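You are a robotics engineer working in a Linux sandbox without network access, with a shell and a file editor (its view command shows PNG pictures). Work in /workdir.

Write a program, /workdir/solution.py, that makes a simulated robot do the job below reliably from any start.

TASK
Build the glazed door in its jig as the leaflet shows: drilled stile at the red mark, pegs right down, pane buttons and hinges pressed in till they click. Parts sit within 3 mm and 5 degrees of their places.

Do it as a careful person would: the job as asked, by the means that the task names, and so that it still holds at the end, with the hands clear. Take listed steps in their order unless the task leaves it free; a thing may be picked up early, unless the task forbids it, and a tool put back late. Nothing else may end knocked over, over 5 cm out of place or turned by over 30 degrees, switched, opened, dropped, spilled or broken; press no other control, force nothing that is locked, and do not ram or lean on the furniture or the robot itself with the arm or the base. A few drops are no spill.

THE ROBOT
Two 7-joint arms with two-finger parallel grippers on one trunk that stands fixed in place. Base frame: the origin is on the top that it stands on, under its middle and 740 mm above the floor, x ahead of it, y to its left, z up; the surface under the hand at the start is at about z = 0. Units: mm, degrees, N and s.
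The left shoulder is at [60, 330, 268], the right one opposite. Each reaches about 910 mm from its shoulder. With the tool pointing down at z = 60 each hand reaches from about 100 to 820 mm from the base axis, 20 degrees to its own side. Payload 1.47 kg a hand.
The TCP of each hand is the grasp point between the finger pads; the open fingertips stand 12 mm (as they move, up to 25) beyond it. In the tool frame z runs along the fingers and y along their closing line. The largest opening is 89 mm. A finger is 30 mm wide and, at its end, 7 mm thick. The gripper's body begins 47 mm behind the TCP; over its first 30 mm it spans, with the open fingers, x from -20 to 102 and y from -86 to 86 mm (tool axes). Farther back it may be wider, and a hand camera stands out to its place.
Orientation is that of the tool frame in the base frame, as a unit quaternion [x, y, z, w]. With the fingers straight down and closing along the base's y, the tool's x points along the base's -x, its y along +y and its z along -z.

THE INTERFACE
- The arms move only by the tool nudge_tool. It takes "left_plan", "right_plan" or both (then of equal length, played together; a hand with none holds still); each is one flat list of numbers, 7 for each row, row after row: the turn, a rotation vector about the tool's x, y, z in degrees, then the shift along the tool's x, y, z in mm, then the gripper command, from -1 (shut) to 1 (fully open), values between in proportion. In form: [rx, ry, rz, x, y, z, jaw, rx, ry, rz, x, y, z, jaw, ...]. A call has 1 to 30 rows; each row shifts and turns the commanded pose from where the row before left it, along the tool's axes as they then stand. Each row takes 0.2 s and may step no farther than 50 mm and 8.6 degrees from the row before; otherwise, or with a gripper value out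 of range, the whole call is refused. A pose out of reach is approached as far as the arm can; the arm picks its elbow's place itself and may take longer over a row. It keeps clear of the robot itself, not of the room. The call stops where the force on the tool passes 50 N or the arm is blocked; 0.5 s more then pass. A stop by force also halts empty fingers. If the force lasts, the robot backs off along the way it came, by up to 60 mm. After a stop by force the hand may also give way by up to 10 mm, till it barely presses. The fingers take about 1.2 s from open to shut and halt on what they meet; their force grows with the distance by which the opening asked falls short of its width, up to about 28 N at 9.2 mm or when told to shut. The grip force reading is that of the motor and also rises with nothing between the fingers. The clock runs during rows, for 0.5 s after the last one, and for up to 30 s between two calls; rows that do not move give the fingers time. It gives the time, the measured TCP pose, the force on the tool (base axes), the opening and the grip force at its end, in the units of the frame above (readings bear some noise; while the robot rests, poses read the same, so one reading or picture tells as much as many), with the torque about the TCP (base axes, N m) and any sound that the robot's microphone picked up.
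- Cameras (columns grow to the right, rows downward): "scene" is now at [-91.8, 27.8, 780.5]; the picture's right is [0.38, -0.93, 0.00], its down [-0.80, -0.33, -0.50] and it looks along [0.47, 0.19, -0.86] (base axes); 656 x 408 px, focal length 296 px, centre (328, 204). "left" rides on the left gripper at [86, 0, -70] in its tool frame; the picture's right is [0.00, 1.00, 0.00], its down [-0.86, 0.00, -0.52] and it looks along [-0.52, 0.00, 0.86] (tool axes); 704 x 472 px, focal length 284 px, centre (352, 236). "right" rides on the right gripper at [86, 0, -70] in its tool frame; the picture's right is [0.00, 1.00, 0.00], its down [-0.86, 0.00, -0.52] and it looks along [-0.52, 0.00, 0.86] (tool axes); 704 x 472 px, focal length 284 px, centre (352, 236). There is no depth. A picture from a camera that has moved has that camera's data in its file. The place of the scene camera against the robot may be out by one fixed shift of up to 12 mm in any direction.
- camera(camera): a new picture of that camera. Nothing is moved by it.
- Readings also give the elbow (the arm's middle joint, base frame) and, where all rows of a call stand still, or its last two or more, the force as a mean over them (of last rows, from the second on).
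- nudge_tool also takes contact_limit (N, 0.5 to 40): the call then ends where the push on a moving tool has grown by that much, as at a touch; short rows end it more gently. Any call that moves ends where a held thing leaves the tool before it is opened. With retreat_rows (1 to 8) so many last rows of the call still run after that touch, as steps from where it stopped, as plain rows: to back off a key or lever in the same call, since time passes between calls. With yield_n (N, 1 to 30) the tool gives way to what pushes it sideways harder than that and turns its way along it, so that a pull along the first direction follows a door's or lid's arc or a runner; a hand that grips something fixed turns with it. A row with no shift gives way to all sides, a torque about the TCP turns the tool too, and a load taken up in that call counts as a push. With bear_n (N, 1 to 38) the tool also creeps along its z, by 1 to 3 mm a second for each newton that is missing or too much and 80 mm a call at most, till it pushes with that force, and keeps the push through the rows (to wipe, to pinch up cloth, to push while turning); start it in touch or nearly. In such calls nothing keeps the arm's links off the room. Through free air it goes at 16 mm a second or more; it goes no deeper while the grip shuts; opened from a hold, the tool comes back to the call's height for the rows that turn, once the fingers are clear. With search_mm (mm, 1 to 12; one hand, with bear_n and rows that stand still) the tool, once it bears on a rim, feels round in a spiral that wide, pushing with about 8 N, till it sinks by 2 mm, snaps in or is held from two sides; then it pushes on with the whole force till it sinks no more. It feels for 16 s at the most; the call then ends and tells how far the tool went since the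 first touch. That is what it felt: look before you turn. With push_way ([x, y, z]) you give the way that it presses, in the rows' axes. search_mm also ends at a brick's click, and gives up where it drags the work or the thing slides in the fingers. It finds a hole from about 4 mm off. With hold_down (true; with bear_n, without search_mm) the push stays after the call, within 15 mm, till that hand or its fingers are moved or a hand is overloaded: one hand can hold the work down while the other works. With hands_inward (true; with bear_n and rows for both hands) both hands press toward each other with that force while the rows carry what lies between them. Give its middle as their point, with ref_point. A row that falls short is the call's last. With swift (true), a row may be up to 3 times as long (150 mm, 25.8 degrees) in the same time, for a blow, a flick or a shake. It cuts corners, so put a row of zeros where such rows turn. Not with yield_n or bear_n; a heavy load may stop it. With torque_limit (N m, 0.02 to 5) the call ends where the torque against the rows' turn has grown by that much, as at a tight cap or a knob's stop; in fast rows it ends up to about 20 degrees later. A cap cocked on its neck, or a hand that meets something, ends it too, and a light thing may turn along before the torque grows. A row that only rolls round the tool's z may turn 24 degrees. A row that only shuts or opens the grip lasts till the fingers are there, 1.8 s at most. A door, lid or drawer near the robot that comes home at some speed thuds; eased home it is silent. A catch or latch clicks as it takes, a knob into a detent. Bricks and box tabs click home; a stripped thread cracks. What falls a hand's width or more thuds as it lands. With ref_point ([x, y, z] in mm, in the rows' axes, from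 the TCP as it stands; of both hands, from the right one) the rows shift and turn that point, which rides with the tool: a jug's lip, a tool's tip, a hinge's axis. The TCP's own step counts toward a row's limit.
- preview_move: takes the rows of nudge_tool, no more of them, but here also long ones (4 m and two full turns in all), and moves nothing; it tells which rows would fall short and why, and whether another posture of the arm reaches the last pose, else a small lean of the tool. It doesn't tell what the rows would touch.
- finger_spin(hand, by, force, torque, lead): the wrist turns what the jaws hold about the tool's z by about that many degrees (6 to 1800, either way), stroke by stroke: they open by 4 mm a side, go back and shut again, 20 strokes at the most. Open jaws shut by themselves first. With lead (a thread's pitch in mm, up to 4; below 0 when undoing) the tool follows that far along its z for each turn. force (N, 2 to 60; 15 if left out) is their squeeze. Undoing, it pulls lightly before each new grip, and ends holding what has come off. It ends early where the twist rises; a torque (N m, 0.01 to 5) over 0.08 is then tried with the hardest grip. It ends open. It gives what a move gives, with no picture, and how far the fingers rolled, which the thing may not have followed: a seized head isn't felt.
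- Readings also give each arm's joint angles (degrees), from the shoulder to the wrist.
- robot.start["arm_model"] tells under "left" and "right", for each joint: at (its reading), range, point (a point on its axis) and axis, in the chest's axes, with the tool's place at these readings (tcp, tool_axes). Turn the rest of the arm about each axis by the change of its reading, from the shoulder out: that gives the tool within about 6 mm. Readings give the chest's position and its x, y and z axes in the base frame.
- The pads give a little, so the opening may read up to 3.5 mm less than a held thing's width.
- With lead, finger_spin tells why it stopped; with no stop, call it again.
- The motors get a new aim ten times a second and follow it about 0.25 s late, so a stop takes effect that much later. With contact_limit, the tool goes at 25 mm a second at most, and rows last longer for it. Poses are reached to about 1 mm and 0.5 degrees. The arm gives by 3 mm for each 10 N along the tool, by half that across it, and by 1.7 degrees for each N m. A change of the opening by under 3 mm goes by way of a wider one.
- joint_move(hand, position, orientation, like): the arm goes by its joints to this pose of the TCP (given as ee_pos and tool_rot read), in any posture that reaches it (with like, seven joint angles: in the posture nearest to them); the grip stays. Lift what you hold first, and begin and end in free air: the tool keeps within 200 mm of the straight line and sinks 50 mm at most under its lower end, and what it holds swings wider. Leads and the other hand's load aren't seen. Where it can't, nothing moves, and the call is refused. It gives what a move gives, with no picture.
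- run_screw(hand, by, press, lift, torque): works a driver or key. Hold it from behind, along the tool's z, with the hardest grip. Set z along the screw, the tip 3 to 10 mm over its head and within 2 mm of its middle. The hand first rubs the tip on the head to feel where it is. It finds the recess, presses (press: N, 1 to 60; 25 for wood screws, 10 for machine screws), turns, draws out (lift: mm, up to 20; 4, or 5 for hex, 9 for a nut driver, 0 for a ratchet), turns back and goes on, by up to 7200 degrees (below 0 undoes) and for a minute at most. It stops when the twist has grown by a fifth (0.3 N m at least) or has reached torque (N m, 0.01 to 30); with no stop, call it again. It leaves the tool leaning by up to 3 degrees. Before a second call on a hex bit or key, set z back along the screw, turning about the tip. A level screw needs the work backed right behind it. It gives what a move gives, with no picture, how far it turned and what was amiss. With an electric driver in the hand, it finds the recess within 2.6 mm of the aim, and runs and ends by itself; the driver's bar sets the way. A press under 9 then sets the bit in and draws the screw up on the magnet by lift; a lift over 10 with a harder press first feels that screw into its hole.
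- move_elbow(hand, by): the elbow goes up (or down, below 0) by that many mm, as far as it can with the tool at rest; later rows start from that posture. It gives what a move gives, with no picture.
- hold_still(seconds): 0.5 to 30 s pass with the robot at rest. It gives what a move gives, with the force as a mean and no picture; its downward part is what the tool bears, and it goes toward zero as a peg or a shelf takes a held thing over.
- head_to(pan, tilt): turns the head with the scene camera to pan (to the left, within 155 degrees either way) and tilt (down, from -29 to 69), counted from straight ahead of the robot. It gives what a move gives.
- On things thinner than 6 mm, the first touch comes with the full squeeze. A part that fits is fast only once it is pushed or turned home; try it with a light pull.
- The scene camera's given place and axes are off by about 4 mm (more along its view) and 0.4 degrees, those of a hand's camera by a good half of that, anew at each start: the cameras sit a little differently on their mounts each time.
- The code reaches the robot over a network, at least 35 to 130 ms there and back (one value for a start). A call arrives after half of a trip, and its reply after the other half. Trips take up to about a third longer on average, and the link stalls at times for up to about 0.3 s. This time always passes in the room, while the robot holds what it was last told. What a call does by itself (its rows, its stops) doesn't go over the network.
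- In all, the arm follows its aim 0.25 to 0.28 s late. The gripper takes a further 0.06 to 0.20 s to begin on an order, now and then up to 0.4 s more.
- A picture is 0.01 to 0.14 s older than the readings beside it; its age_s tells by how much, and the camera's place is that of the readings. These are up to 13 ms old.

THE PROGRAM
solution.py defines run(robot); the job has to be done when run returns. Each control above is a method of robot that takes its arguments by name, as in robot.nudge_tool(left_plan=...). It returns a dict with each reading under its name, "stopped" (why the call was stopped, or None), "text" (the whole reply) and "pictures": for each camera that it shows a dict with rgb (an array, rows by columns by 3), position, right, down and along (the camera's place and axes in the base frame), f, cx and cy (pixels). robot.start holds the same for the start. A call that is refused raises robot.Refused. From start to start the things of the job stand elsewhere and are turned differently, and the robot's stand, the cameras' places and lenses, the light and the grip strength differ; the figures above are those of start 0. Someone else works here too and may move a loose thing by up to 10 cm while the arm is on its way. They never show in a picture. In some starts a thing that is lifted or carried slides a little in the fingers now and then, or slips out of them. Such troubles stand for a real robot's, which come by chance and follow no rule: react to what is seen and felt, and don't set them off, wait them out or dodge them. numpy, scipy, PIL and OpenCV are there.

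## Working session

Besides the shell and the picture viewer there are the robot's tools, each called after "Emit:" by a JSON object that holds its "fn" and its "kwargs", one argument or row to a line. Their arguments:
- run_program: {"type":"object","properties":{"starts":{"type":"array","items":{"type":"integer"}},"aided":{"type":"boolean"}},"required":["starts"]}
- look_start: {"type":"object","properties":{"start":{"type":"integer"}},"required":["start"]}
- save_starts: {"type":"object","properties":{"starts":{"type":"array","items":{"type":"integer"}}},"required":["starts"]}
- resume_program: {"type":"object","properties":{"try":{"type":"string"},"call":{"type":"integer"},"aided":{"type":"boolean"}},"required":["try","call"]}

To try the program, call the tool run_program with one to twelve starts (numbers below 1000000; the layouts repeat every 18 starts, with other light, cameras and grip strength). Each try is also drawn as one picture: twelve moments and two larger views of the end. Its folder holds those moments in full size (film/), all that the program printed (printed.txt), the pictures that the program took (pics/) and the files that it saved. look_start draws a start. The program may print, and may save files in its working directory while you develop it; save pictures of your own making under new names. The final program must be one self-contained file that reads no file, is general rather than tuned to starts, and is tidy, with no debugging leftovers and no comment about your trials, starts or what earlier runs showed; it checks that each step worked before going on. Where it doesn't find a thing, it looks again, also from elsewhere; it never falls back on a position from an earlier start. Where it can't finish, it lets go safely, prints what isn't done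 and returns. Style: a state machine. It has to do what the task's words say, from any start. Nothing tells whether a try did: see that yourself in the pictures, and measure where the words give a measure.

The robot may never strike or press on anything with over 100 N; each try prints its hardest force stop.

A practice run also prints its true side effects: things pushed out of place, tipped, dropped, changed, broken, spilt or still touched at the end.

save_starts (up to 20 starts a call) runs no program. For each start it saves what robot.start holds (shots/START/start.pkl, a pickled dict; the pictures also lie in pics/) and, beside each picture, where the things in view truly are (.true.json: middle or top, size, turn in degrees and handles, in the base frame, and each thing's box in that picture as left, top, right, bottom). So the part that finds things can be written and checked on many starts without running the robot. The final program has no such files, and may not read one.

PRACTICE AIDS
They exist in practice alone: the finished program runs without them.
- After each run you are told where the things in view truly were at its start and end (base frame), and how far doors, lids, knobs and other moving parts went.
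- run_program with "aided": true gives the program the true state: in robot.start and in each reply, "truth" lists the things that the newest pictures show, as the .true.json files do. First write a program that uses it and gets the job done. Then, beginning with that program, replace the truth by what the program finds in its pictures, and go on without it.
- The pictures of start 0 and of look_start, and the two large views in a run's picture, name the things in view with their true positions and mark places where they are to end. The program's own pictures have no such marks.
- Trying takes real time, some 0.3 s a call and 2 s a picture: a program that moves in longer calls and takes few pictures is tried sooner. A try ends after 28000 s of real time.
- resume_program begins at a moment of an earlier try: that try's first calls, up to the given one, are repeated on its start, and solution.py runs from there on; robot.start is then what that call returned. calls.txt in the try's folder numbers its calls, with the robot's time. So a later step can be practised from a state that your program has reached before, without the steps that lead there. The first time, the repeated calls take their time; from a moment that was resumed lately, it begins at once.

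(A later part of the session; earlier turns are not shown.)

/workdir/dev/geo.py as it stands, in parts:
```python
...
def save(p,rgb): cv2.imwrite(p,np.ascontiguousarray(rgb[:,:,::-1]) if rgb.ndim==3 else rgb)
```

Emit:
{"fn": "run_program", "kwargs": {
  "starts": [138,139,140,141,142,143,144,145,146,147,148,149],
  "aided": false
}}

```text
start 138: the program ran to its end; ended at 946 s after 770 calls; force stops 0; side effects: none; picture: runs/055_start138/film.png
truly, at the start (base frame, mm): drilled hinge stile middle [186.0, 224.0, 9.0], turned -177.0 degrees; plain stile middle [355.0, 296.0, 9.0], turned 0.0 degrees; door rail middle [592.0, 358.0, 9.0], turned 66.0 degrees; door rail middle [261.0, 440.0, 9.0], turned -21.0 degrees; long glazing bar middle [517.0, -249.0, 9.0], turned 8.0 degrees; short glazing bar middle [500.0, -388.0, 9.0], turned -120.0 degrees; corner peg middle [490.0, 157.0, 21.0], turned -90.0 degrees; frosted pane middle [246.0, -236.0, 16.0], turned -90.0 degrees; corner peg middle [490.0, 115.0, 21.0], turned -90.0 degrees; frosted pane middle [245.0, -379.0, 16.0], turned -88.0 degrees; corner peg middle [490.0, 73.0, 21.0], turned -90.0 degrees; frosted pane middle [332.0, -232.0, 16.0], turned -88.0 degrees; corner peg middle [490.0, 31.0, 21.0], turned -90.0 degrees; frosted pane middle [329.0, -371.0, 16.0], turned -90.0 degrees; pane button middle [490.0, -11.0, 17.0], turned -90.0 degrees; pane button middle [490.0, -53.0, 17.0], turned -90.0 degrees
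truly, at the end (base frame, mm): drilled hinge stile middle [407.0, 10.0, 21.0], turned -90.0 degrees; plain stile middle [253.0, 10.0, 21.0], turned 90.0 degrees; door rail middle [330.0, -107.0, 21.0], turned 180.0 degrees; door rail middle [330.0, 128.0, 21.0], turned 0.0 degrees; long glazing bar middle [330.0, 10.0, 21.0], turned -90.0 degrees; short glazing bar middle [330.0, 10.0, 21.0], turned 0.0 degrees; corner peg middle [250.0, 130.0, 29.0], turned -79.0 degrees; frosted pane middle [362.0, -42.0, 27.0], turned -90.0 degrees; corner peg middle [410.0, 130.0, 29.0], turned -79.0 degrees; frosted pane middle [299.0, -42.0, 27.0], turned -90.0 degrees; corner peg middle [250.0, -110.0, 29.0], turned -103.0 degrees; frosted pane middle [362.0, 63.0, 27.0], turned -90.0 degrees; corner peg middle [410.0, -110.0, 29.0], turned -101.0 degrees; frosted pane middle [298.0, 63.0, 27.0], turned 90.0 degrees; pane button middle [362.0, 118.0, 33.0], turned -89.0 degrees; pane button middle [362.0, -97.0, 33.0], turned -89.0 degrees
carry: the right arm was stopped on its way: stopped in row 14 (right hand): the held thing left the tool; the commanded pose is now the measured one

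start 139: the program ran to its end; ended at 835 s after 671 calls; force stops 0; side effects: none; picture: runs/055_start139/film.png
truly, at the start (base frame, mm): drilled hinge stile middle [337.0, 119.0, 9.0], turned -2.0 degrees; plain stile middle [346.0, 196.0, 9.0], turned -3.0 degrees; door rail middle [331.0, 271.0, 9.0], turned -1.0 degrees; door rail middle [253.0, 377.0, 9.0], turned -1.0 degrees; long glazing bar middle [416.0, -388.0, 9.0], turned -90.0 degrees; short glazing bar middle [101.0, -166.0, 9.0], turned -53.0 degrees; corner peg middle [490.0, 57.0, 21.0], turned -90.0 degrees; frosted pane middle [257.0, -338.0, 16.0], turned -93.0 degrees; corner peg middle [490.0, 15.0, 21.0], turned -90.0 degrees; frosted pane middle [237.0, -470.0, 16.0], turned -92.0 degrees; corner peg middle [490.0, -27.0, 21.0], turned -90.0 degrees; frosted pane middle [329.0, -339.0, 16.0], turned -90.0 degrees; corner peg middle [490.0, -69.0, 21.0], turned -90.0 degrees; frosted pane middle [329.0, -475.0, 16.0], turned -85.0 degrees; pane button middle [490.0, -111.0, 17.0], turned -90.0 degrees; pane button middle [490.0, -153.0, 17.0], turned -90.0 degrees
truly, at the end (base frame, mm): drilled hinge stile middle [407.0, -89.0, 21.0], turned -90.0 degrees; plain stile middle [253.0, -89.0, 21.0], turned 90.0 degrees; door rail middle [330.0, 27.0, 21.0], turned 0.0 degrees; door rail middle [330.0, -207.0, 21.0], turned -180.0 degrees; long glazing bar middle [330.0, -89.0, 21.0], turned -90.0 degrees; short glazing bar middle [330.0, -90.0, 21.0], turned 0.0 degrees; corner peg middle [250.0, 30.0, 29.0], turned -79.0 degrees; frosted pane middle [362.0, -142.0, 27.0], turned -90.0 degrees; corner peg middle [410.0, 30.0, 29.0], turned -79.0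 degrees; frosted pane middle [299.0, -37.0, 27.0], turned 90.0 degrees; corner peg middle [250.0, -210.0, 29.0], turned -101.0 degrees; frosted pane middle [362.0, -38.0, 27.0], turned -90.0 degrees; corner peg middle [410.0, -210.0, 29.0], turned -101.0 degrees; frosted pane middle [297.0, -142.0, 27.0], turned -90.0 degrees; pane button middle [362.0, 17.0, 33.0], turned -59.0 degrees; pane button middle [298.0, 18.0, 33.0], turned 60.0 degrees
carry: the pane button isn't in the fingers as it should be

start 140: the program ran to its end; ended at 977 s after 702 calls; force stops 0; side effects: none; picture: runs/055_start140/film.png
truly, at the start (base frame, mm): drilled hinge stile middle [366.0, -78.0, 9.0], turned -3.0 degrees; plain stile middle [406.0, -6.0, 9.0], turned -1.0 degrees; door rail middle [305.0, 69.0, 9.0], turned -4.0 degrees; door rail middle [236.0, 178.0, 9.0], turned 164.0 degrees; long glazing bar middle [135.0, -632.0, 9.0], turned 92.0 degrees; short glazing bar middle [450.0, -651.0, 9.0], turned -44.0 degrees; corner peg middle [490.0, -143.0, 21.0], turned -90.0 degrees; frosted pane middle [239.0, -539.0, 16.0], turned -93.0 degrees; corner peg middle [490.0, -185.0, 21.0], turned -90.0 degrees; frosted pane middle [241.0, -671.0, 16.0], turned -90.0 degrees; corner peg middle [490.0, -227.0, 21.0], turned -90.0 degrees; frosted pane middle [330.0, -535.0, 16.0], turned -88.0 degrees; corner peg middle [490.0, -269.0, 21.0], turned -90.0 degrees; frosted pane middle [328.0, -668.0, 16.0], turned -94.0 degrees; pane button middle [490.0, -311.0, 17.0], turned -90.0 degrees; pane button middle [490.0, -353.0, 17.0], turned -90.0 degrees
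truly, at the end (base frame, mm): drilled hinge stile middle [407.0, -290.0, 21.0], turned -90.0 degrees; plain stile middle [253.0, -290.0, 21.0], turned 90.0 degrees; door rail middle [330.0, -174.0, 21.0], turned 0.0 degrees; door rail middle [330.0, -407.0, 21.0], turned 180.0 degrees; long glazing bar middle [330.0, -290.0, 21.0], turned 90.0 degrees; short glazing bar middle [330.0, -290.0, 21.0], turned 0.0 degrees; corner peg middle [250.0, -170.0, 29.0], turned -79.0 degrees; frosted pane middle [363.0, -343.0, 27.0], turned -90.0 degrees; corner peg middle [410.0, -170.0, 29.0], turned -102.0 degrees; frosted pane middle [298.0, -343.0, 27.0], turned -90.0 degrees; corner peg middle [250.0, -410.0, 29.0], turned -171.0 degrees; frosted pane middle [362.0, -239.0, 27.0], turned -90.0 degrees; frosted pane middle [298.0, -239.0, 27.0], turned -90.0 degrees; pane button middle [362.0, -184.0, 33.0], turned -44.0 degrees; pane button middle [298.0, -184.0, 33.0], turned -29.0 degrees; pane button middle [362.0, -397.0, 33.0], turned -73.0 degrees
carry: the right arm was stopped on its way: stopped in row 23 (right hand): the held thing left the tool; the commanded pose is now the measured one
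pick: the hinge isn't where it was
pick: the fingers don't get down beside the hinge
carry: the left arm was stopped on its way: stopped (left hand): the held thing left the tool; the commanded pose is now the measured one

start 141: the program ran to its end; ended at 888 s after 778 calls; force stops 0; side effects: none; picture: runs/055_start141/film.png
truly, at the start (base frame, mm): drilled hinge stile middle [271.0, 264.0, 9.0], turned 3.0 degrees; plain stile middle [265.0, 337.0, 9.0], turned 1.0 degrees; door rail middle [298.0, 415.0, 9.0], turned 5.0 degrees; door rail middle [290.0, 571.0, 9.0], turned -40.0 degrees; long glazing bar middle [360.0, -229.0, 9.0], turned -91.0 degrees; short glazing bar middle [497.0, -224.0, 9.0], turned 136.0 degrees; corner peg middle [440.0, 207.0, 21.0], turned -90.0 degrees; frosted pane middle [198.0, -184.0, 16.0], turned -87.0 degrees; corner peg middle [440.0, 165.0, 21.0], turned -90.0 degrees; frosted pane middle [191.0, -321.0, 16.0], turned -90.0 degrees; corner peg middle [440.0, 123.0, 21.0], turned -90.0 degrees; frosted pane middle [279.0, -189.0, 16.0], turned -90.0 degrees; corner peg middle [440.0, 81.0, 21.0], turned -90.0 degrees; frosted pane middle [269.0, -323.0, 16.0], turned -93.0 degrees; pane button middle [440.0, 39.0, 17.0], turned -90.0 degrees; pane button middle [440.0, -3.0, 17.0], turned -90.0 degrees
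truly, at the end (base frame, mm): drilled hinge stile middle [357.0, 60.0, 21.0], turned -90.0 degrees; plain stile middle [203.0, 61.0, 21.0], turned 90.0 degrees; door rail middle [279.0, 177.0, 21.0], turned 0.0 degrees; door rail middle [280.0, -57.0, 21.0], turned 180.0 degrees; long glazing bar middle [280.0, 61.0, 21.0], turned -90.0 degrees; short glazing bar middle [280.0, 60.0, 21.0], turned 180.0 degrees; corner peg middle [200.0, 180.0, 29.0], turned -102.0 degrees; frosted pane middle [312.0, 8.0, 27.0], turned -90.0 degrees; corner peg middle [360.0, 180.0, 29.0], turned -125.0 degrees; frosted pane middle [248.0, 8.0, 27.0], turned 90.0 degrees; corner peg middle [200.0, -59.0, 29.0], turned -121.0 degrees; frosted pane middle [312.0, 112.0, 27.0], turned -90.0 degrees; corner peg middle [360.0, -60.0, 29.0], turned -100.0 degrees; frosted pane middle [248.0, 112.0, 27.0], turned -90.0 degrees; pane button middle [311.0, 167.0, 33.0], turned -45.0 degrees; pane button middle [247.0, 167.0, 33.0], turned -75.0 degrees
carry: the long bar isn't in the fingers as it should be

start 142: the program ran to its end; ended at 787 s after 723 calls; force stops 0; side effects: none; picture: runs/055_start142/film.png
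truly, at the start (base frame, mm): drilled hinge stile middle [329.0, 225.0, 9.0], turned 0.0 degrees; plain stile middle [404.0, 298.0, 9.0], turned 1.0 degrees; door rail middle [250.0, 376.0, 9.0], turned -5.0 degrees; door rail middle [221.0, 478.0, 9.0], turned 15.0 degrees; long glazing bar middle [397.0, -262.0, 9.0], turned -91.0 degrees; short glazing bar middle [545.0, -289.0, 9.0], turned 146.0 degrees; corner peg middle [490.0, 157.0, 21.0], turned -90.0 degrees; frosted pane middle [241.0, -239.0, 16.0], turned -90.0 degrees; corner peg middle [490.0, 115.0, 21.0], turned -90.0 degrees; frosted pane middle [241.0, -371.0, 16.0], turned -90.0 degrees; corner peg middle [490.0, 73.0, 21.0], turned -90.0 degrees; frosted pane middle [325.0, -242.0, 16.0], turned -87.0 degrees; corner peg middle [490.0, 31.0, 21.0], turned -90.0 degrees; frosted pane middle [332.0, -377.0, 16.0], turned -86.0 degrees; pane button middle [490.0, -11.0, 17.0], turned -90.0 degrees; pane button middle [490.0, -53.0, 17.0], turned -90.0 degrees
truly, at the end (base frame, mm): drilled hinge stile middle [407.0, 10.0, 21.0], turned -90.0 degrees; plain stile middle [253.0, 10.0, 21.0], turned 90.0 degrees; door rail middle [330.0, 127.0, 21.0], turned 0.0 degrees; door rail middle [330.0, -107.0, 21.0], turned 180.0 degrees; long glazing bar middle [330.0, 10.0, 21.0], turned -90.0 degrees; short glazing bar middle [330.0, 10.0, 21.0], turned -180.0 degrees; corner peg middle [250.0, 130.0, 29.0], turned -79.0 degrees; frosted pane middle [361.0, -43.0, 27.0], turned -90.0 degrees; corner peg middle [410.0, 130.0, 29.0], turned -76.0 degrees; frosted pane middle [298.0, 61.0, 27.0], turned 90.0 degrees; corner peg middle [250.0, -110.0, 29.0], turned -101.0 degrees; frosted pane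 middle [363.0, 63.0, 27.0], turned -90.0 degrees; corner peg middle [410.0, -110.0, 29.0], turned -102.0 degrees; frosted pane middle [298.0, -42.0, 27.0], turned -90.0 degrees; pane button middle [362.0, 117.0, 33.0], turned -59.0 degrees; pane button middle [298.0, 117.0, 33.0], turned -29.0 degrees

start 143: the program ran to its end; ended at 798 s after 623 calls; force stops 0; side effects: none; picture: runs/055_start143/film.png
truly, at the start (base frame, mm): drilled hinge stile middle [269.0, 275.0, 9.0], turned -3.0 degrees; plain stile middle [309.0, 354.0, 9.0], turned -2.0 degrees; door rail middle [265.0, 422.0, 9.0], turned 0.0 degrees; door rail middle [321.0, 600.0, 9.0], turned -128.0 degrees; long glazing bar middle [442.0, -271.0, 9.0], turned -111.0 degrees; short glazing bar middle [97.0, -59.0, 9.0], turned 111.0 degrees; corner peg middle [440.0, 207.0, 21.0], turned -90.0 degrees; frosted pane middle [195.0, -195.0, 16.0], turned -88.0 degrees; corner peg middle [440.0, 165.0, 21.0], turned -90.0 degrees; frosted pane middle [191.0, -321.0, 16.0], turned -90.0 degrees; corner peg middle [440.0, 123.0, 21.0], turned -90.0 degrees; frosted pane middle [272.0, -185.0, 16.0], turned -94.0 degrees; corner peg middle [440.0, 81.0, 21.0], turned -90.0 degrees; frosted pane middle [278.0, -300.0, 15.0], turned -83.0 degrees; pane button middle [440.0, 39.0, 17.0], turned -90.0 degrees; pane button middle [440.0, -3.0, 17.0], turned -90.0 degrees
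truly, at the end (base frame, mm): drilled hinge stile middle [357.0, 60.0, 21.0], turned -90.0 degrees; plain stile middle [203.0, 60.0, 21.0], turned 90.0 degrees; door rail middle [280.0, 177.0, 21.0], turned 0.0 degrees; door rail middle [280.0, -57.0, 21.0], turned 180.0 degrees; long glazing bar middle [280.0, 60.0, 21.0], turned -90.0 degrees; short glazing bar middle [280.0, 60.0, 21.0], turned -180.0 degrees; corner peg middle [200.0, 180.0, 29.0], turned -102.0 degrees; frosted pane middle [312.0, 7.0, 27.0], turned -90.0 degrees; corner peg middle [360.0, 180.0, 29.0], turned -146.0 degrees; frosted pane middle [248.0, 8.0, 27.0], turned 90.0 degrees; corner peg middle [200.0, -60.0, 29.0], turned -101.0 degrees; frosted pane middle [313.0, 113.0, 27.0], turned -90.0 degrees; corner peg middle [360.0, -60.0, 29.0], turned -102.0 degrees; frosted pane middle [248.0, 113.0, 27.0], turned -90.0 degrees; pane button middle [312.0, 167.0, 33.0], turned -59.0 degrees; pane button middle [248.0, 167.0, 33.0], turned -75.0 degrees

start 144: the program ran to its end; ended at 824 s after 696 calls; force stops 0; side effects: none; picture: runs/055_start144/film.png
truly, at the start (base frame, mm): drilled hinge stile middle [296.0, 327.0, 9.0], turned -177.0 degrees; plain stile middle [363.0, 404.0, 9.0], turned 0.0 degrees; door rail middle [133.0, 468.0, 9.0], turned -180.0 degrees; door rail middle [222.0, 564.0, 9.0], turned 7.0 degrees; long glazing bar middle [505.0, -135.0, 9.0], turned -178.0 degrees; short glazing bar middle [593.0, -226.0, 9.0], turned 7.0 degrees; corner peg middle [490.0, 257.0, 21.0], turned -90.0 degrees; frosted pane middle [244.0, -144.0, 16.0], turned -94.0 degrees; corner peg middle [490.0, 215.0, 21.0], turned -90.0 degrees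; frosted pane middle [241.0, -271.0, 16.0], turned -90.0 degrees; corner peg middle [490.0, 173.0, 21.0], turned -90.0 degrees; frosted pane middle [323.0, -132.0, 16.0], turned -92.0 degrees; corner peg middle [490.0, 131.0, 21.0], turned -90.0 degrees; frosted pane middle [317.0, -264.0, 16.0], turned -87.0 degrees; pane button middle [490.0, 89.0, 17.0], turned -90.0 degrees; pane button middle [467.0, 48.0, 10.0], turned 4.0 degrees
truly, at the end (base frame, mm): drilled hinge stile middle [407.0, 111.0, 21.0], turned -90.0 degrees; plain stile middle [253.0, 111.0, 21.0], turned 90.0 degrees; door rail middle [330.0, 227.0, 21.0], turned 0.0 degrees; door rail middle [330.0, -6.0, 21.0], turned 180.0 degrees; long glazing bar middle [330.0, 111.0, 21.0], turned -90.0 degrees; short glazing bar middle [330.0, 110.0, 21.0], turned 0.0 degrees; corner peg middle [250.0, 230.0, 29.0], turned -56.0 degrees; frosted pane middle [363.0, 58.0, 27.0], turned -90.0 degrees; corner peg middle [410.0, 230.0, 29.0], turned -79.0 degrees; frosted pane middle [298.0, 58.0, 27.0], turned -90.0 degrees; corner peg middle [250.0, -10.0, 29.0], turned -100.0 degrees; frosted pane middle [363.0, 162.0, 27.0], turned -90.0 degrees; corner peg middle [410.0, -9.0, 29.0], turned -100.0 degrees; frosted pane middle [298.0, 162.0, 27.0], turned -90.0 degrees; pane button middle [362.0, 218.0, 33.0], turned -44.0 degrees; pane button middle [298.0, 217.0, 33.0], turned 2.0 degrees

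start 145: the program ran to its end; ended at 877 s after 794 calls; force stops 0; side effects: none; picture: runs/055_start145/film.png
truly, at the start (base frame, mm): drilled hinge stile middle [272.0, 266.0, 9.0], turned 0.0 degrees; plain stile middle [293.0, 344.0, 9.0], turned -1.0 degrees; door rail middle [159.0, 442.0, 9.0], turned -9.0 degrees; door rail middle [433.0, 632.0, 9.0], turned -174.0 degrees; long glazing bar middle [347.0, -231.0, 9.0], turned -85.0 degrees; short glazing bar middle [471.0, -236.0, 9.0], turned 34.0 degrees; corner peg middle [440.0, 207.0, 21.0], turned -90.0 degrees; frosted pane middle [191.0, -189.0, 16.0], turned -90.0 degrees; corner peg middle [440.0, 165.0, 21.0], turned -90.0 degrees; frosted pane middle [189.0, -321.0, 16.0], turned -87.0 degrees; corner peg middle [440.0, 123.0, 21.0], turned -90.0 degrees; frosted pane middle [274.0, -193.0, 16.0], turned -87.0 degrees; corner peg middle [440.0, 81.0, 21.0], turned -90.0 degrees; frosted pane middle [264.0, -326.0, 16.0], turned -89.0 degrees; pane button middle [440.0, 39.0, 17.0], turned -90.0 degrees; pane button middle [440.0, -3.0, 17.0], turned -90.0 degrees
truly, at the end (base frame, mm): drilled hinge stile middle [357.0, 60.0, 21.0], turned -90.0 degrees; plain stile middle [203.0, 60.0, 21.0], turned 90.0 degrees; door rail middle [280.0, 177.0, 21.0], turned 0.0 degrees; door rail middle [280.0, -57.0, 21.0], turned 180.0 degrees; long glazing bar middle [280.0, 60.0, 21.0], turned -90.0 degrees; short glazing bar middle [280.0, 60.0, 21.0], turned -180.0 degrees; corner peg middle [200.0, 180.0, 29.0], turned -101.0 degrees; frosted pane middle [313.0, 7.0, 27.0], turned -90.0 degrees; corner peg middle [360.0, 180.0, 29.0], turned -124.0 degrees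; frosted pane middle [248.0, 9.0, 27.0], turned 90.0 degrees; corner peg middle [200.0, -60.0, 29.0], turned -102.0 degrees; frosted pane middle [313.0, 112.0, 27.0], turned -90.0 degrees; corner peg middle [360.0, -60.0, 29.0], turned -101.0 degrees; frosted pane middle [248.0, 111.0, 27.0], turned -90.0 degrees; pane button middle [312.0, 167.0, 33.0], turned -75.0 degrees; pane button middle [248.0, 167.0, 33.0], turned -75.0 degrees

start 146: the program ran to its end; ended at 1013 s after 832 calls; force stops 0; side effects: none; picture: runs/055_start146/film.png
truly, at the start (base frame, mm): drilled hinge stile middle [274.0, 267.0, 9.0], turned 0.0 degrees; plain stile middle [323.0, 337.0, 9.0], turned 0.0 degrees; door rail middle [251.0, 411.0, 9.0], turned 5.0 degrees; door rail middle [306.0, 580.0, 9.0], turned 120.0 degrees; long glazing bar middle [351.0, -245.0, 9.0], turned -92.0 degrees; short glazing bar middle [402.0, -209.0, 9.0], turned -94.0 degrees; corner peg middle [440.0, 207.0, 21.0], turned -90.0 degrees; frosted pane middle [193.0, -183.0, 16.0], turned -95.0 degrees; corner peg middle [440.0, 165.0, 21.0], turned -90.0 degrees; frosted pane middle [204.0, -314.0, 16.0], turned -83.0 degrees; corner peg middle [440.0, 123.0, 21.0], turned -90.0 degrees; frosted pane middle [280.0, -184.0, 16.0], turned -93.0 degrees; corner peg middle [440.0, 81.0, 21.0], turned -90.0 degrees; frosted pane middle [280.0, -329.0, 16.0], turned -91.0 degrees; pane button middle [440.0, 39.0, 17.0], turned -90.0 degrees; pane button middle [440.0, -3.0, 17.0], turned -90.0 degrees
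truly, at the end (base frame, mm): drilled hinge stile middle [357.0, 61.0, 21.0], turned -90.0 degrees; plain stile middle [203.0, 61.0, 21.0], turned 90.0 degrees; door rail middle [280.0, 178.0, 21.0], turned 0.0 degrees; door rail middle [280.0, -56.0, 21.0], turned -180.0 degrees; long glazing bar middle [280.0, 61.0, 21.0], turned -90.0 degrees; short glazing bar middle [280.0, 60.0, 21.0], turned 0.0 degrees; corner peg middle [200.0, 180.0, 29.0], turned -101.0 degrees; frosted pane middle [313.0, 8.0, 27.0], turned -89.0 degrees; corner peg middle [360.0, 180.0, 29.0], turned -55.0 degrees; frosted pane middle [248.0, 112.0, 27.0], turned 90.0 degrees; corner peg middle [200.0, -59.0, 29.0], turned -101.0 degrees; frosted pane middle [311.0, 113.0, 27.0], turned -90.0 degrees; corner peg middle [360.0, -59.0, 29.0], turned -101.0 degrees; frosted pane middle [248.0, 8.0, 27.0], turned -90.0 degrees; pane button middle [312.0, 168.0, 33.0], turned -45.0 degrees; pane button middle [248.0, 168.0, 33.0], turned -75.0 degrees
pick: the rail isn't where it was
carry: the rail isn't in the fingers as it should be
carry: the left arm was stopped on its way: stopped in row 22 (left hand): the held thing left the tool; the commanded pose is now the measured one
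carry: the rail isn't in the fingers as it should be
carry: the left arm was stopped on its way: stopped in row 10 (left hand): the held thing left the tool; the commanded pose is now the measured one
carry: the left arm was stopped on its way: stopped in row 16 (left hand): the held thing left the tool; the commanded pose is now the measured one
approach: no way to the hinge
carry: no way to carry the hinge

start 147: the program ran to its end; ended at 1112 s after 1067 calls; force stops 0; side effects: none; picture: runs/055_start147/film.png
truly, at the start (base frame, mm): drilled hinge stile middle [254.0, 262.0, 9.0], turned 3.0 degrees; plain stile middle [292.0, 350.0, 9.0], turned -2.0 degrees; door rail middle [240.0, 422.0, 9.0], turned -1.0 degrees; long glazing bar middle [358.0, -267.0, 9.0], turned -92.0 degrees; short glazing bar middle [517.0, -288.0, 9.0], turned -120.0 degrees; corner peg middle [440.0, 207.0, 21.0], turned -90.0 degrees; frosted pane middle [205.0, -181.0, 16.0], turned -90.0 degrees; corner peg middle [440.0, 165.0, 21.0], turned -90.0 degrees; frosted pane middle [207.0, -324.0, 16.0], turned -90.0 degrees; corner peg middle [440.0, 123.0, 21.0], turned -90.0 degrees; frosted pane middle [279.0, -189.0, 16.0], turned -90.0 degrees; corner peg middle [440.0, 81.0, 21.0], turned -90.0 degrees; frosted pane middle [282.0, -327.0, 16.0], turned -89.0 degrees; pane button middle [440.0, 39.0, 17.0], turned -90.0 degrees; pane button middle [414.0, -14.0, 10.0], turned 24.0 degrees; pane button middle [408.0, -54.0, 10.0], turned -119.0 degrees
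truly, at the end (base frame, mm): drilled hinge stile middle [357.0, 60.0, 21.0], turned -90.0 degrees; plain stile middle [203.0, 60.0, 21.0], turned 90.0 degrees; door rail middle [280.0, 177.0, 21.0], turned 0.0 degrees; door rail middle [280.0, -57.0, 21.0], turned 180.0 degrees; long glazing bar middle [280.0, 60.0, 21.0], turned -90.0 degrees; short glazing bar middle [280.0, 60.0, 21.0], turned 0.0 degrees; corner peg middle [200.0, 180.0, 29.0], turned -102.0 degrees; frosted pane middle [313.0, 8.0, 27.0], turned -90.0 degrees; corner peg middle [360.0, 180.0, 29.0], turned -79.0 degrees; frosted pane middle [248.0, 8.0, 27.0], turned -90.0 degrees; corner peg middle [200.0, -60.0, 29.0], turned -122.0 degrees; frosted pane middle [312.0, 112.0, 27.0], turned -90.0 degrees; corner peg middle [360.0, -60.0, 29.0], turned -124.0 degrees; frosted pane middle [248.0, 112.0, 27.0], turned -90.0 degrees; pane button middle [312.0, 167.0, 33.0], turned -46.0 degrees; pane button middle [248.0, -47.0, 33.0], turned -47.0 degrees
pick: the rail isn't where it was
carry: the left arm was stopped on its way: stopped in row 15 (left hand): the held thing left the tool; the commanded pose is now the measured one

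start 148: the program ran to its end; ended at 891 s after 543 calls; force stops 0; side effects: none; picture: runs/055_start148/film.png
truly, at the start (base frame, mm): drilled hinge stile middle [330.0, -131.0, 9.0], turned -132.0 degrees; plain stile middle [289.0, -70.0, 9.0], turned 45.0 degrees; door rail middle [198.0, -58.0, 9.0], turned 45.0 degrees; door rail middle [124.0, -36.0, 9.0], turned 46.0 degrees; long glazing bar middle [782.0, -654.0, 9.0], turned -131.0 degrees; short glazing bar middle [831.0, -402.0, 9.0], turned -47.0 degrees; corner peg middle [483.0, -73.0, 21.0], turned -45.0 degrees; frosted pane middle [583.0, -531.0, 16.0], turned -46.0 degrees; corner peg middle [513.0, -103.0, 21.0], turned -45.0 degrees; frosted pane middle [685.0, -606.0, 16.0], turned -42.0 degrees; corner peg middle [542.0, -132.0, 21.0], turned -45.0 degrees; frosted pane middle [649.0, -467.0, 16.0], turned -45.0 degrees; corner peg middle [572.0, -162.0, 21.0], turned -45.0 degrees; frosted pane middle [742.0, -560.0, 16.0], turned -45.0 degrees; pane button middle [602.0, -192.0, 17.0], turned -45.0 degrees; pane button middle [631.0, -221.0, 17.0], turned -45.0 degrees
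truly, at the end (base frame, mm): drilled hinge stile middle [528.0, -235.0, 21.0], turned -45.0 degrees; plain stile middle [419.0, -345.0, 21.0], turned 135.0 degrees; door rail middle [391.0, -207.0, 21.0], turned 45.0 degrees; door rail middle [557.0, -373.0, 21.0], turned -135.0 degrees; long glazing bar middle [474.0, -290.0, 21.0], turned 135.0 degrees; short glazing bar middle [474.0, -290.0, 21.0], turned -135.0 degrees; frosted pane middle [534.0, -304.0, 27.0], turned -45.0 degrees; frosted pane middle [414.0, -276.0, 27.0], turned -45.0 degrees; frosted pane middle [460.0, -230.0, 27.0], turned -45.0 degrees; frosted pane middle [489.0, -349.0, 27.0], turned -45.0 degrees; pane button middle [421.0, -191.0, 33.0], turned -1.0 degrees; pane button middle [376.0, -237.0, 33.0], turned 16.0 degrees; cup hinge middle [576.0, -274.0, 49.0], turned -45.0 degrees; cup hinge middle [489.0, -186.0, 49.0], turned -45.0 degrees
pick: the rail isn't where it was
carry: can't make out the long bar in the fingers

start 149: the program ran to its end; ended at 825 s after 628 calls; force stops 0; side effects: none; picture: runs/055_start149/film.png
truly, at the start (base frame, mm): drilled hinge stile middle [357.0, 317.0, 9.0], turned 180.0 degrees; plain stile middle [474.0, 402.0, 9.0], turned 0.0 degrees; door rail middle [219.0, 497.0, 9.0], turned 33.0 degrees; door rail middle [394.0, 624.0, 9.0], turned -66.0 degrees; long glazing bar middle [403.0, -220.0, 9.0], turned -89.0 degrees; short glazing bar middle [525.0, -310.0, 9.0], turned 101.0 degrees; corner peg middle [490.0, 257.0, 21.0], turned -90.0 degrees; frosted pane middle [247.0, -143.0, 16.0], turned -91.0 degrees; corner peg middle [490.0, 215.0, 21.0], turned -90.0 degrees; frosted pane middle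 [241.0, -277.0, 16.0], turned -97.0 degrees; corner peg middle [490.0, 173.0, 21.0], turned -90.0 degrees; frosted pane middle [329.0, -139.0, 16.0], turned -90.0 degrees; corner peg middle [490.0, 131.0, 21.0], turned -90.0 degrees; frosted pane middle [321.0, -263.0, 16.0], turned -88.0 degrees; pane button middle [490.0, 89.0, 17.0], turned -90.0 degrees; pane button middle [490.0, 47.0, 17.0], turned -90.0 degrees
truly, at the end (base frame, mm): drilled hinge stile middle [407.0, 110.0, 21.0], turned -90.0 degrees; plain stile middle [253.0, 110.0, 21.0], turned 90.0 degrees; door rail middle [330.0, 227.0, 21.0], turned 0.0 degrees; door rail middle [330.0, -7.0, 21.0], turned -180.0 degrees; long glazing bar middle [331.0, 110.0, 21.0], turned -90.0 degrees; short glazing bar middle [330.0, 110.0, 21.0], turned -180.0 degrees; corner peg middle [251.0, 230.0, 29.0], turned -57.0 degrees; frosted pane middle [362.0, 59.0, 27.0], turned -90.0 degrees; corner peg middle [410.0, 230.0, 29.0], turned -146.0 degrees; frosted pane middle [299.0, 57.0, 27.0], turned -90.0 degrees; corner peg middle [250.0, -10.0, 29.0], turned -101.0 degrees; frosted pane middle [362.0, 163.0, 27.0], turned -90.0 degrees; corner peg middle [410.0, -10.0, 29.0], turned -79.0 degrees; frosted pane middle [299.0, 162.0, 27.0], turned -90.0 degrees; pane button middle [362.0, 217.0, 33.0], turned -45.0 degrees; pane button middle [298.0, 217.0, 33.0], turned -44.0 degrees
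```

```bash
cd /workdir && python3 - <<'E'
import glob, numpy as np, cv2
from PIL import Image, ImageDraw
ds=sorted(glob.glob('runs/055_start*'))
m=Image.new('RGB',(400*4,320*3))
for i,d in enumerate(ds):
    im=Image.open(sorted(glob.glob(d+'/film/*.png'))[-1]).convert('RGB')
    a=np.asarray(im).astype(float)
    r,g,b=a[...,0],a[...,1],a[...,2]
    k=((g>r*1.04)&(b>r*0.98)&(g>125)).astype(np.float32)
    s=cv2.GaussianBlur(k,(0,0),12); y,x=np.unravel_index(s.argmax(),s.shape)
    c=im.crop((x-75,y-62,x+75,y+58)).resize((400,320),Image.LANCZOS)
    ImageDraw.Draw(c).text((4,4),d.split('_')[-1],fill=(255,0,0))
    m.paste(c,((i%4)*400,(i//4)*320))
m.save('/tmp/ends_scene2.png')
E
for d in runs/054_start* runs/055_start*; do echo "$(basename $d) left:$(grep -c 'left the tool' $d/printed.txt) notin:$(grep -c "isn't in the fingers" $d/printed.txt) unclear:$(grep -c "make out" $d/printed.txt) moved:$(grep -c "where it was" $d/printed.txt) notdone:$(grep -c 'Not done' $d/printed.txt)"; done | grep -v "left:0 notin:0 unclear:0 moved:0 notdone:0"; cmp solution.py final_054.py && echo unchanged
```

```text
054_start127 left:1 notin:1 unclear:0 moved:1 notdone:0
054_start128 left:0 notin:0 unclear:1 moved:0 notdone:0
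054_start129 left:2 notin:0 unclear:0 moved:0 notdone:0
054_start130 left:0 notin:0 unclear:2 moved:0 notdone:0
054_start132 left:1 notin:0 unclear:0 moved:1 notdone:0
054_start134 left:0 notin:0 unclear:0 moved:1 notdone:0
054_start135 left:1 notin:0 unclear:0 moved:0 notdone:0
054_start137 left:1 notin:0 unclear:0 moved:0 notdone:0
055_start138 left:1 notin:0 unclear:0 moved:0 notdone:0
055_start139 left:0 notin:1 unclear:0 moved:0 notdone:0
055_start140 left:2 notin:0 unclear:0 moved:1 notdone:0
055_start141 left:0 notin:1 unclear:0 moved:0 notdone:0
055_start146 left:3 notin:2 unclear:0 moved:1 notdone:0
055_start147 left:1 notin:0 unclear:0 moved:1 notdone:0
055_start148 left:0 notin:0 unclear:1 moved:1 notdone:0
unchanged
```

View /tmp/ends_scene2.png

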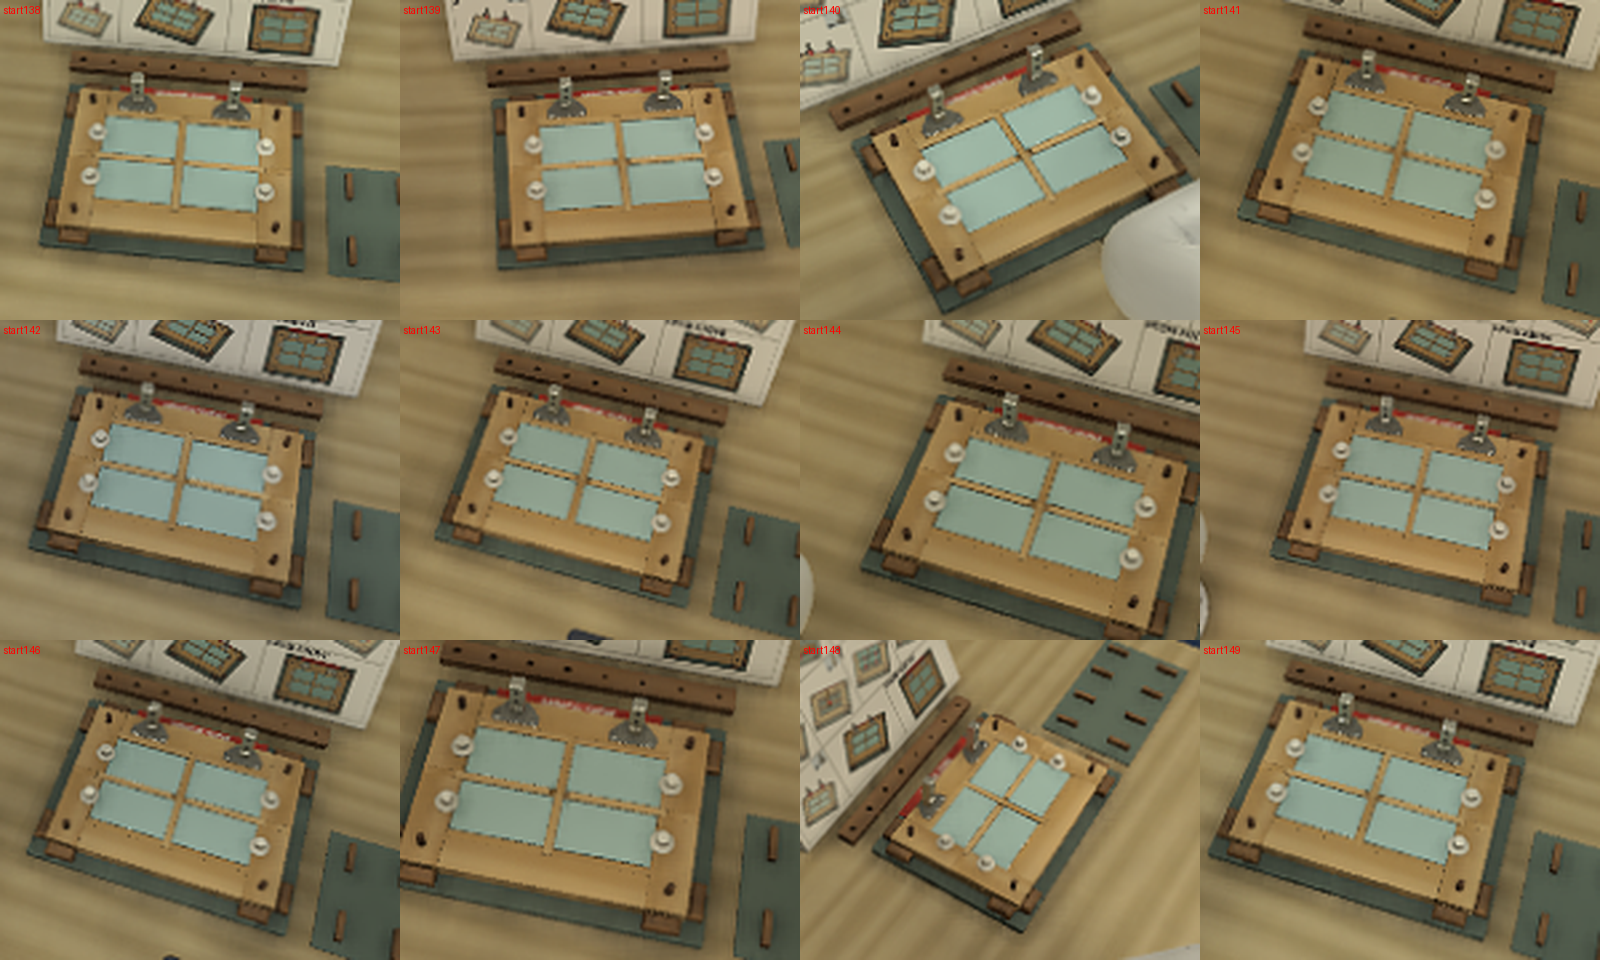

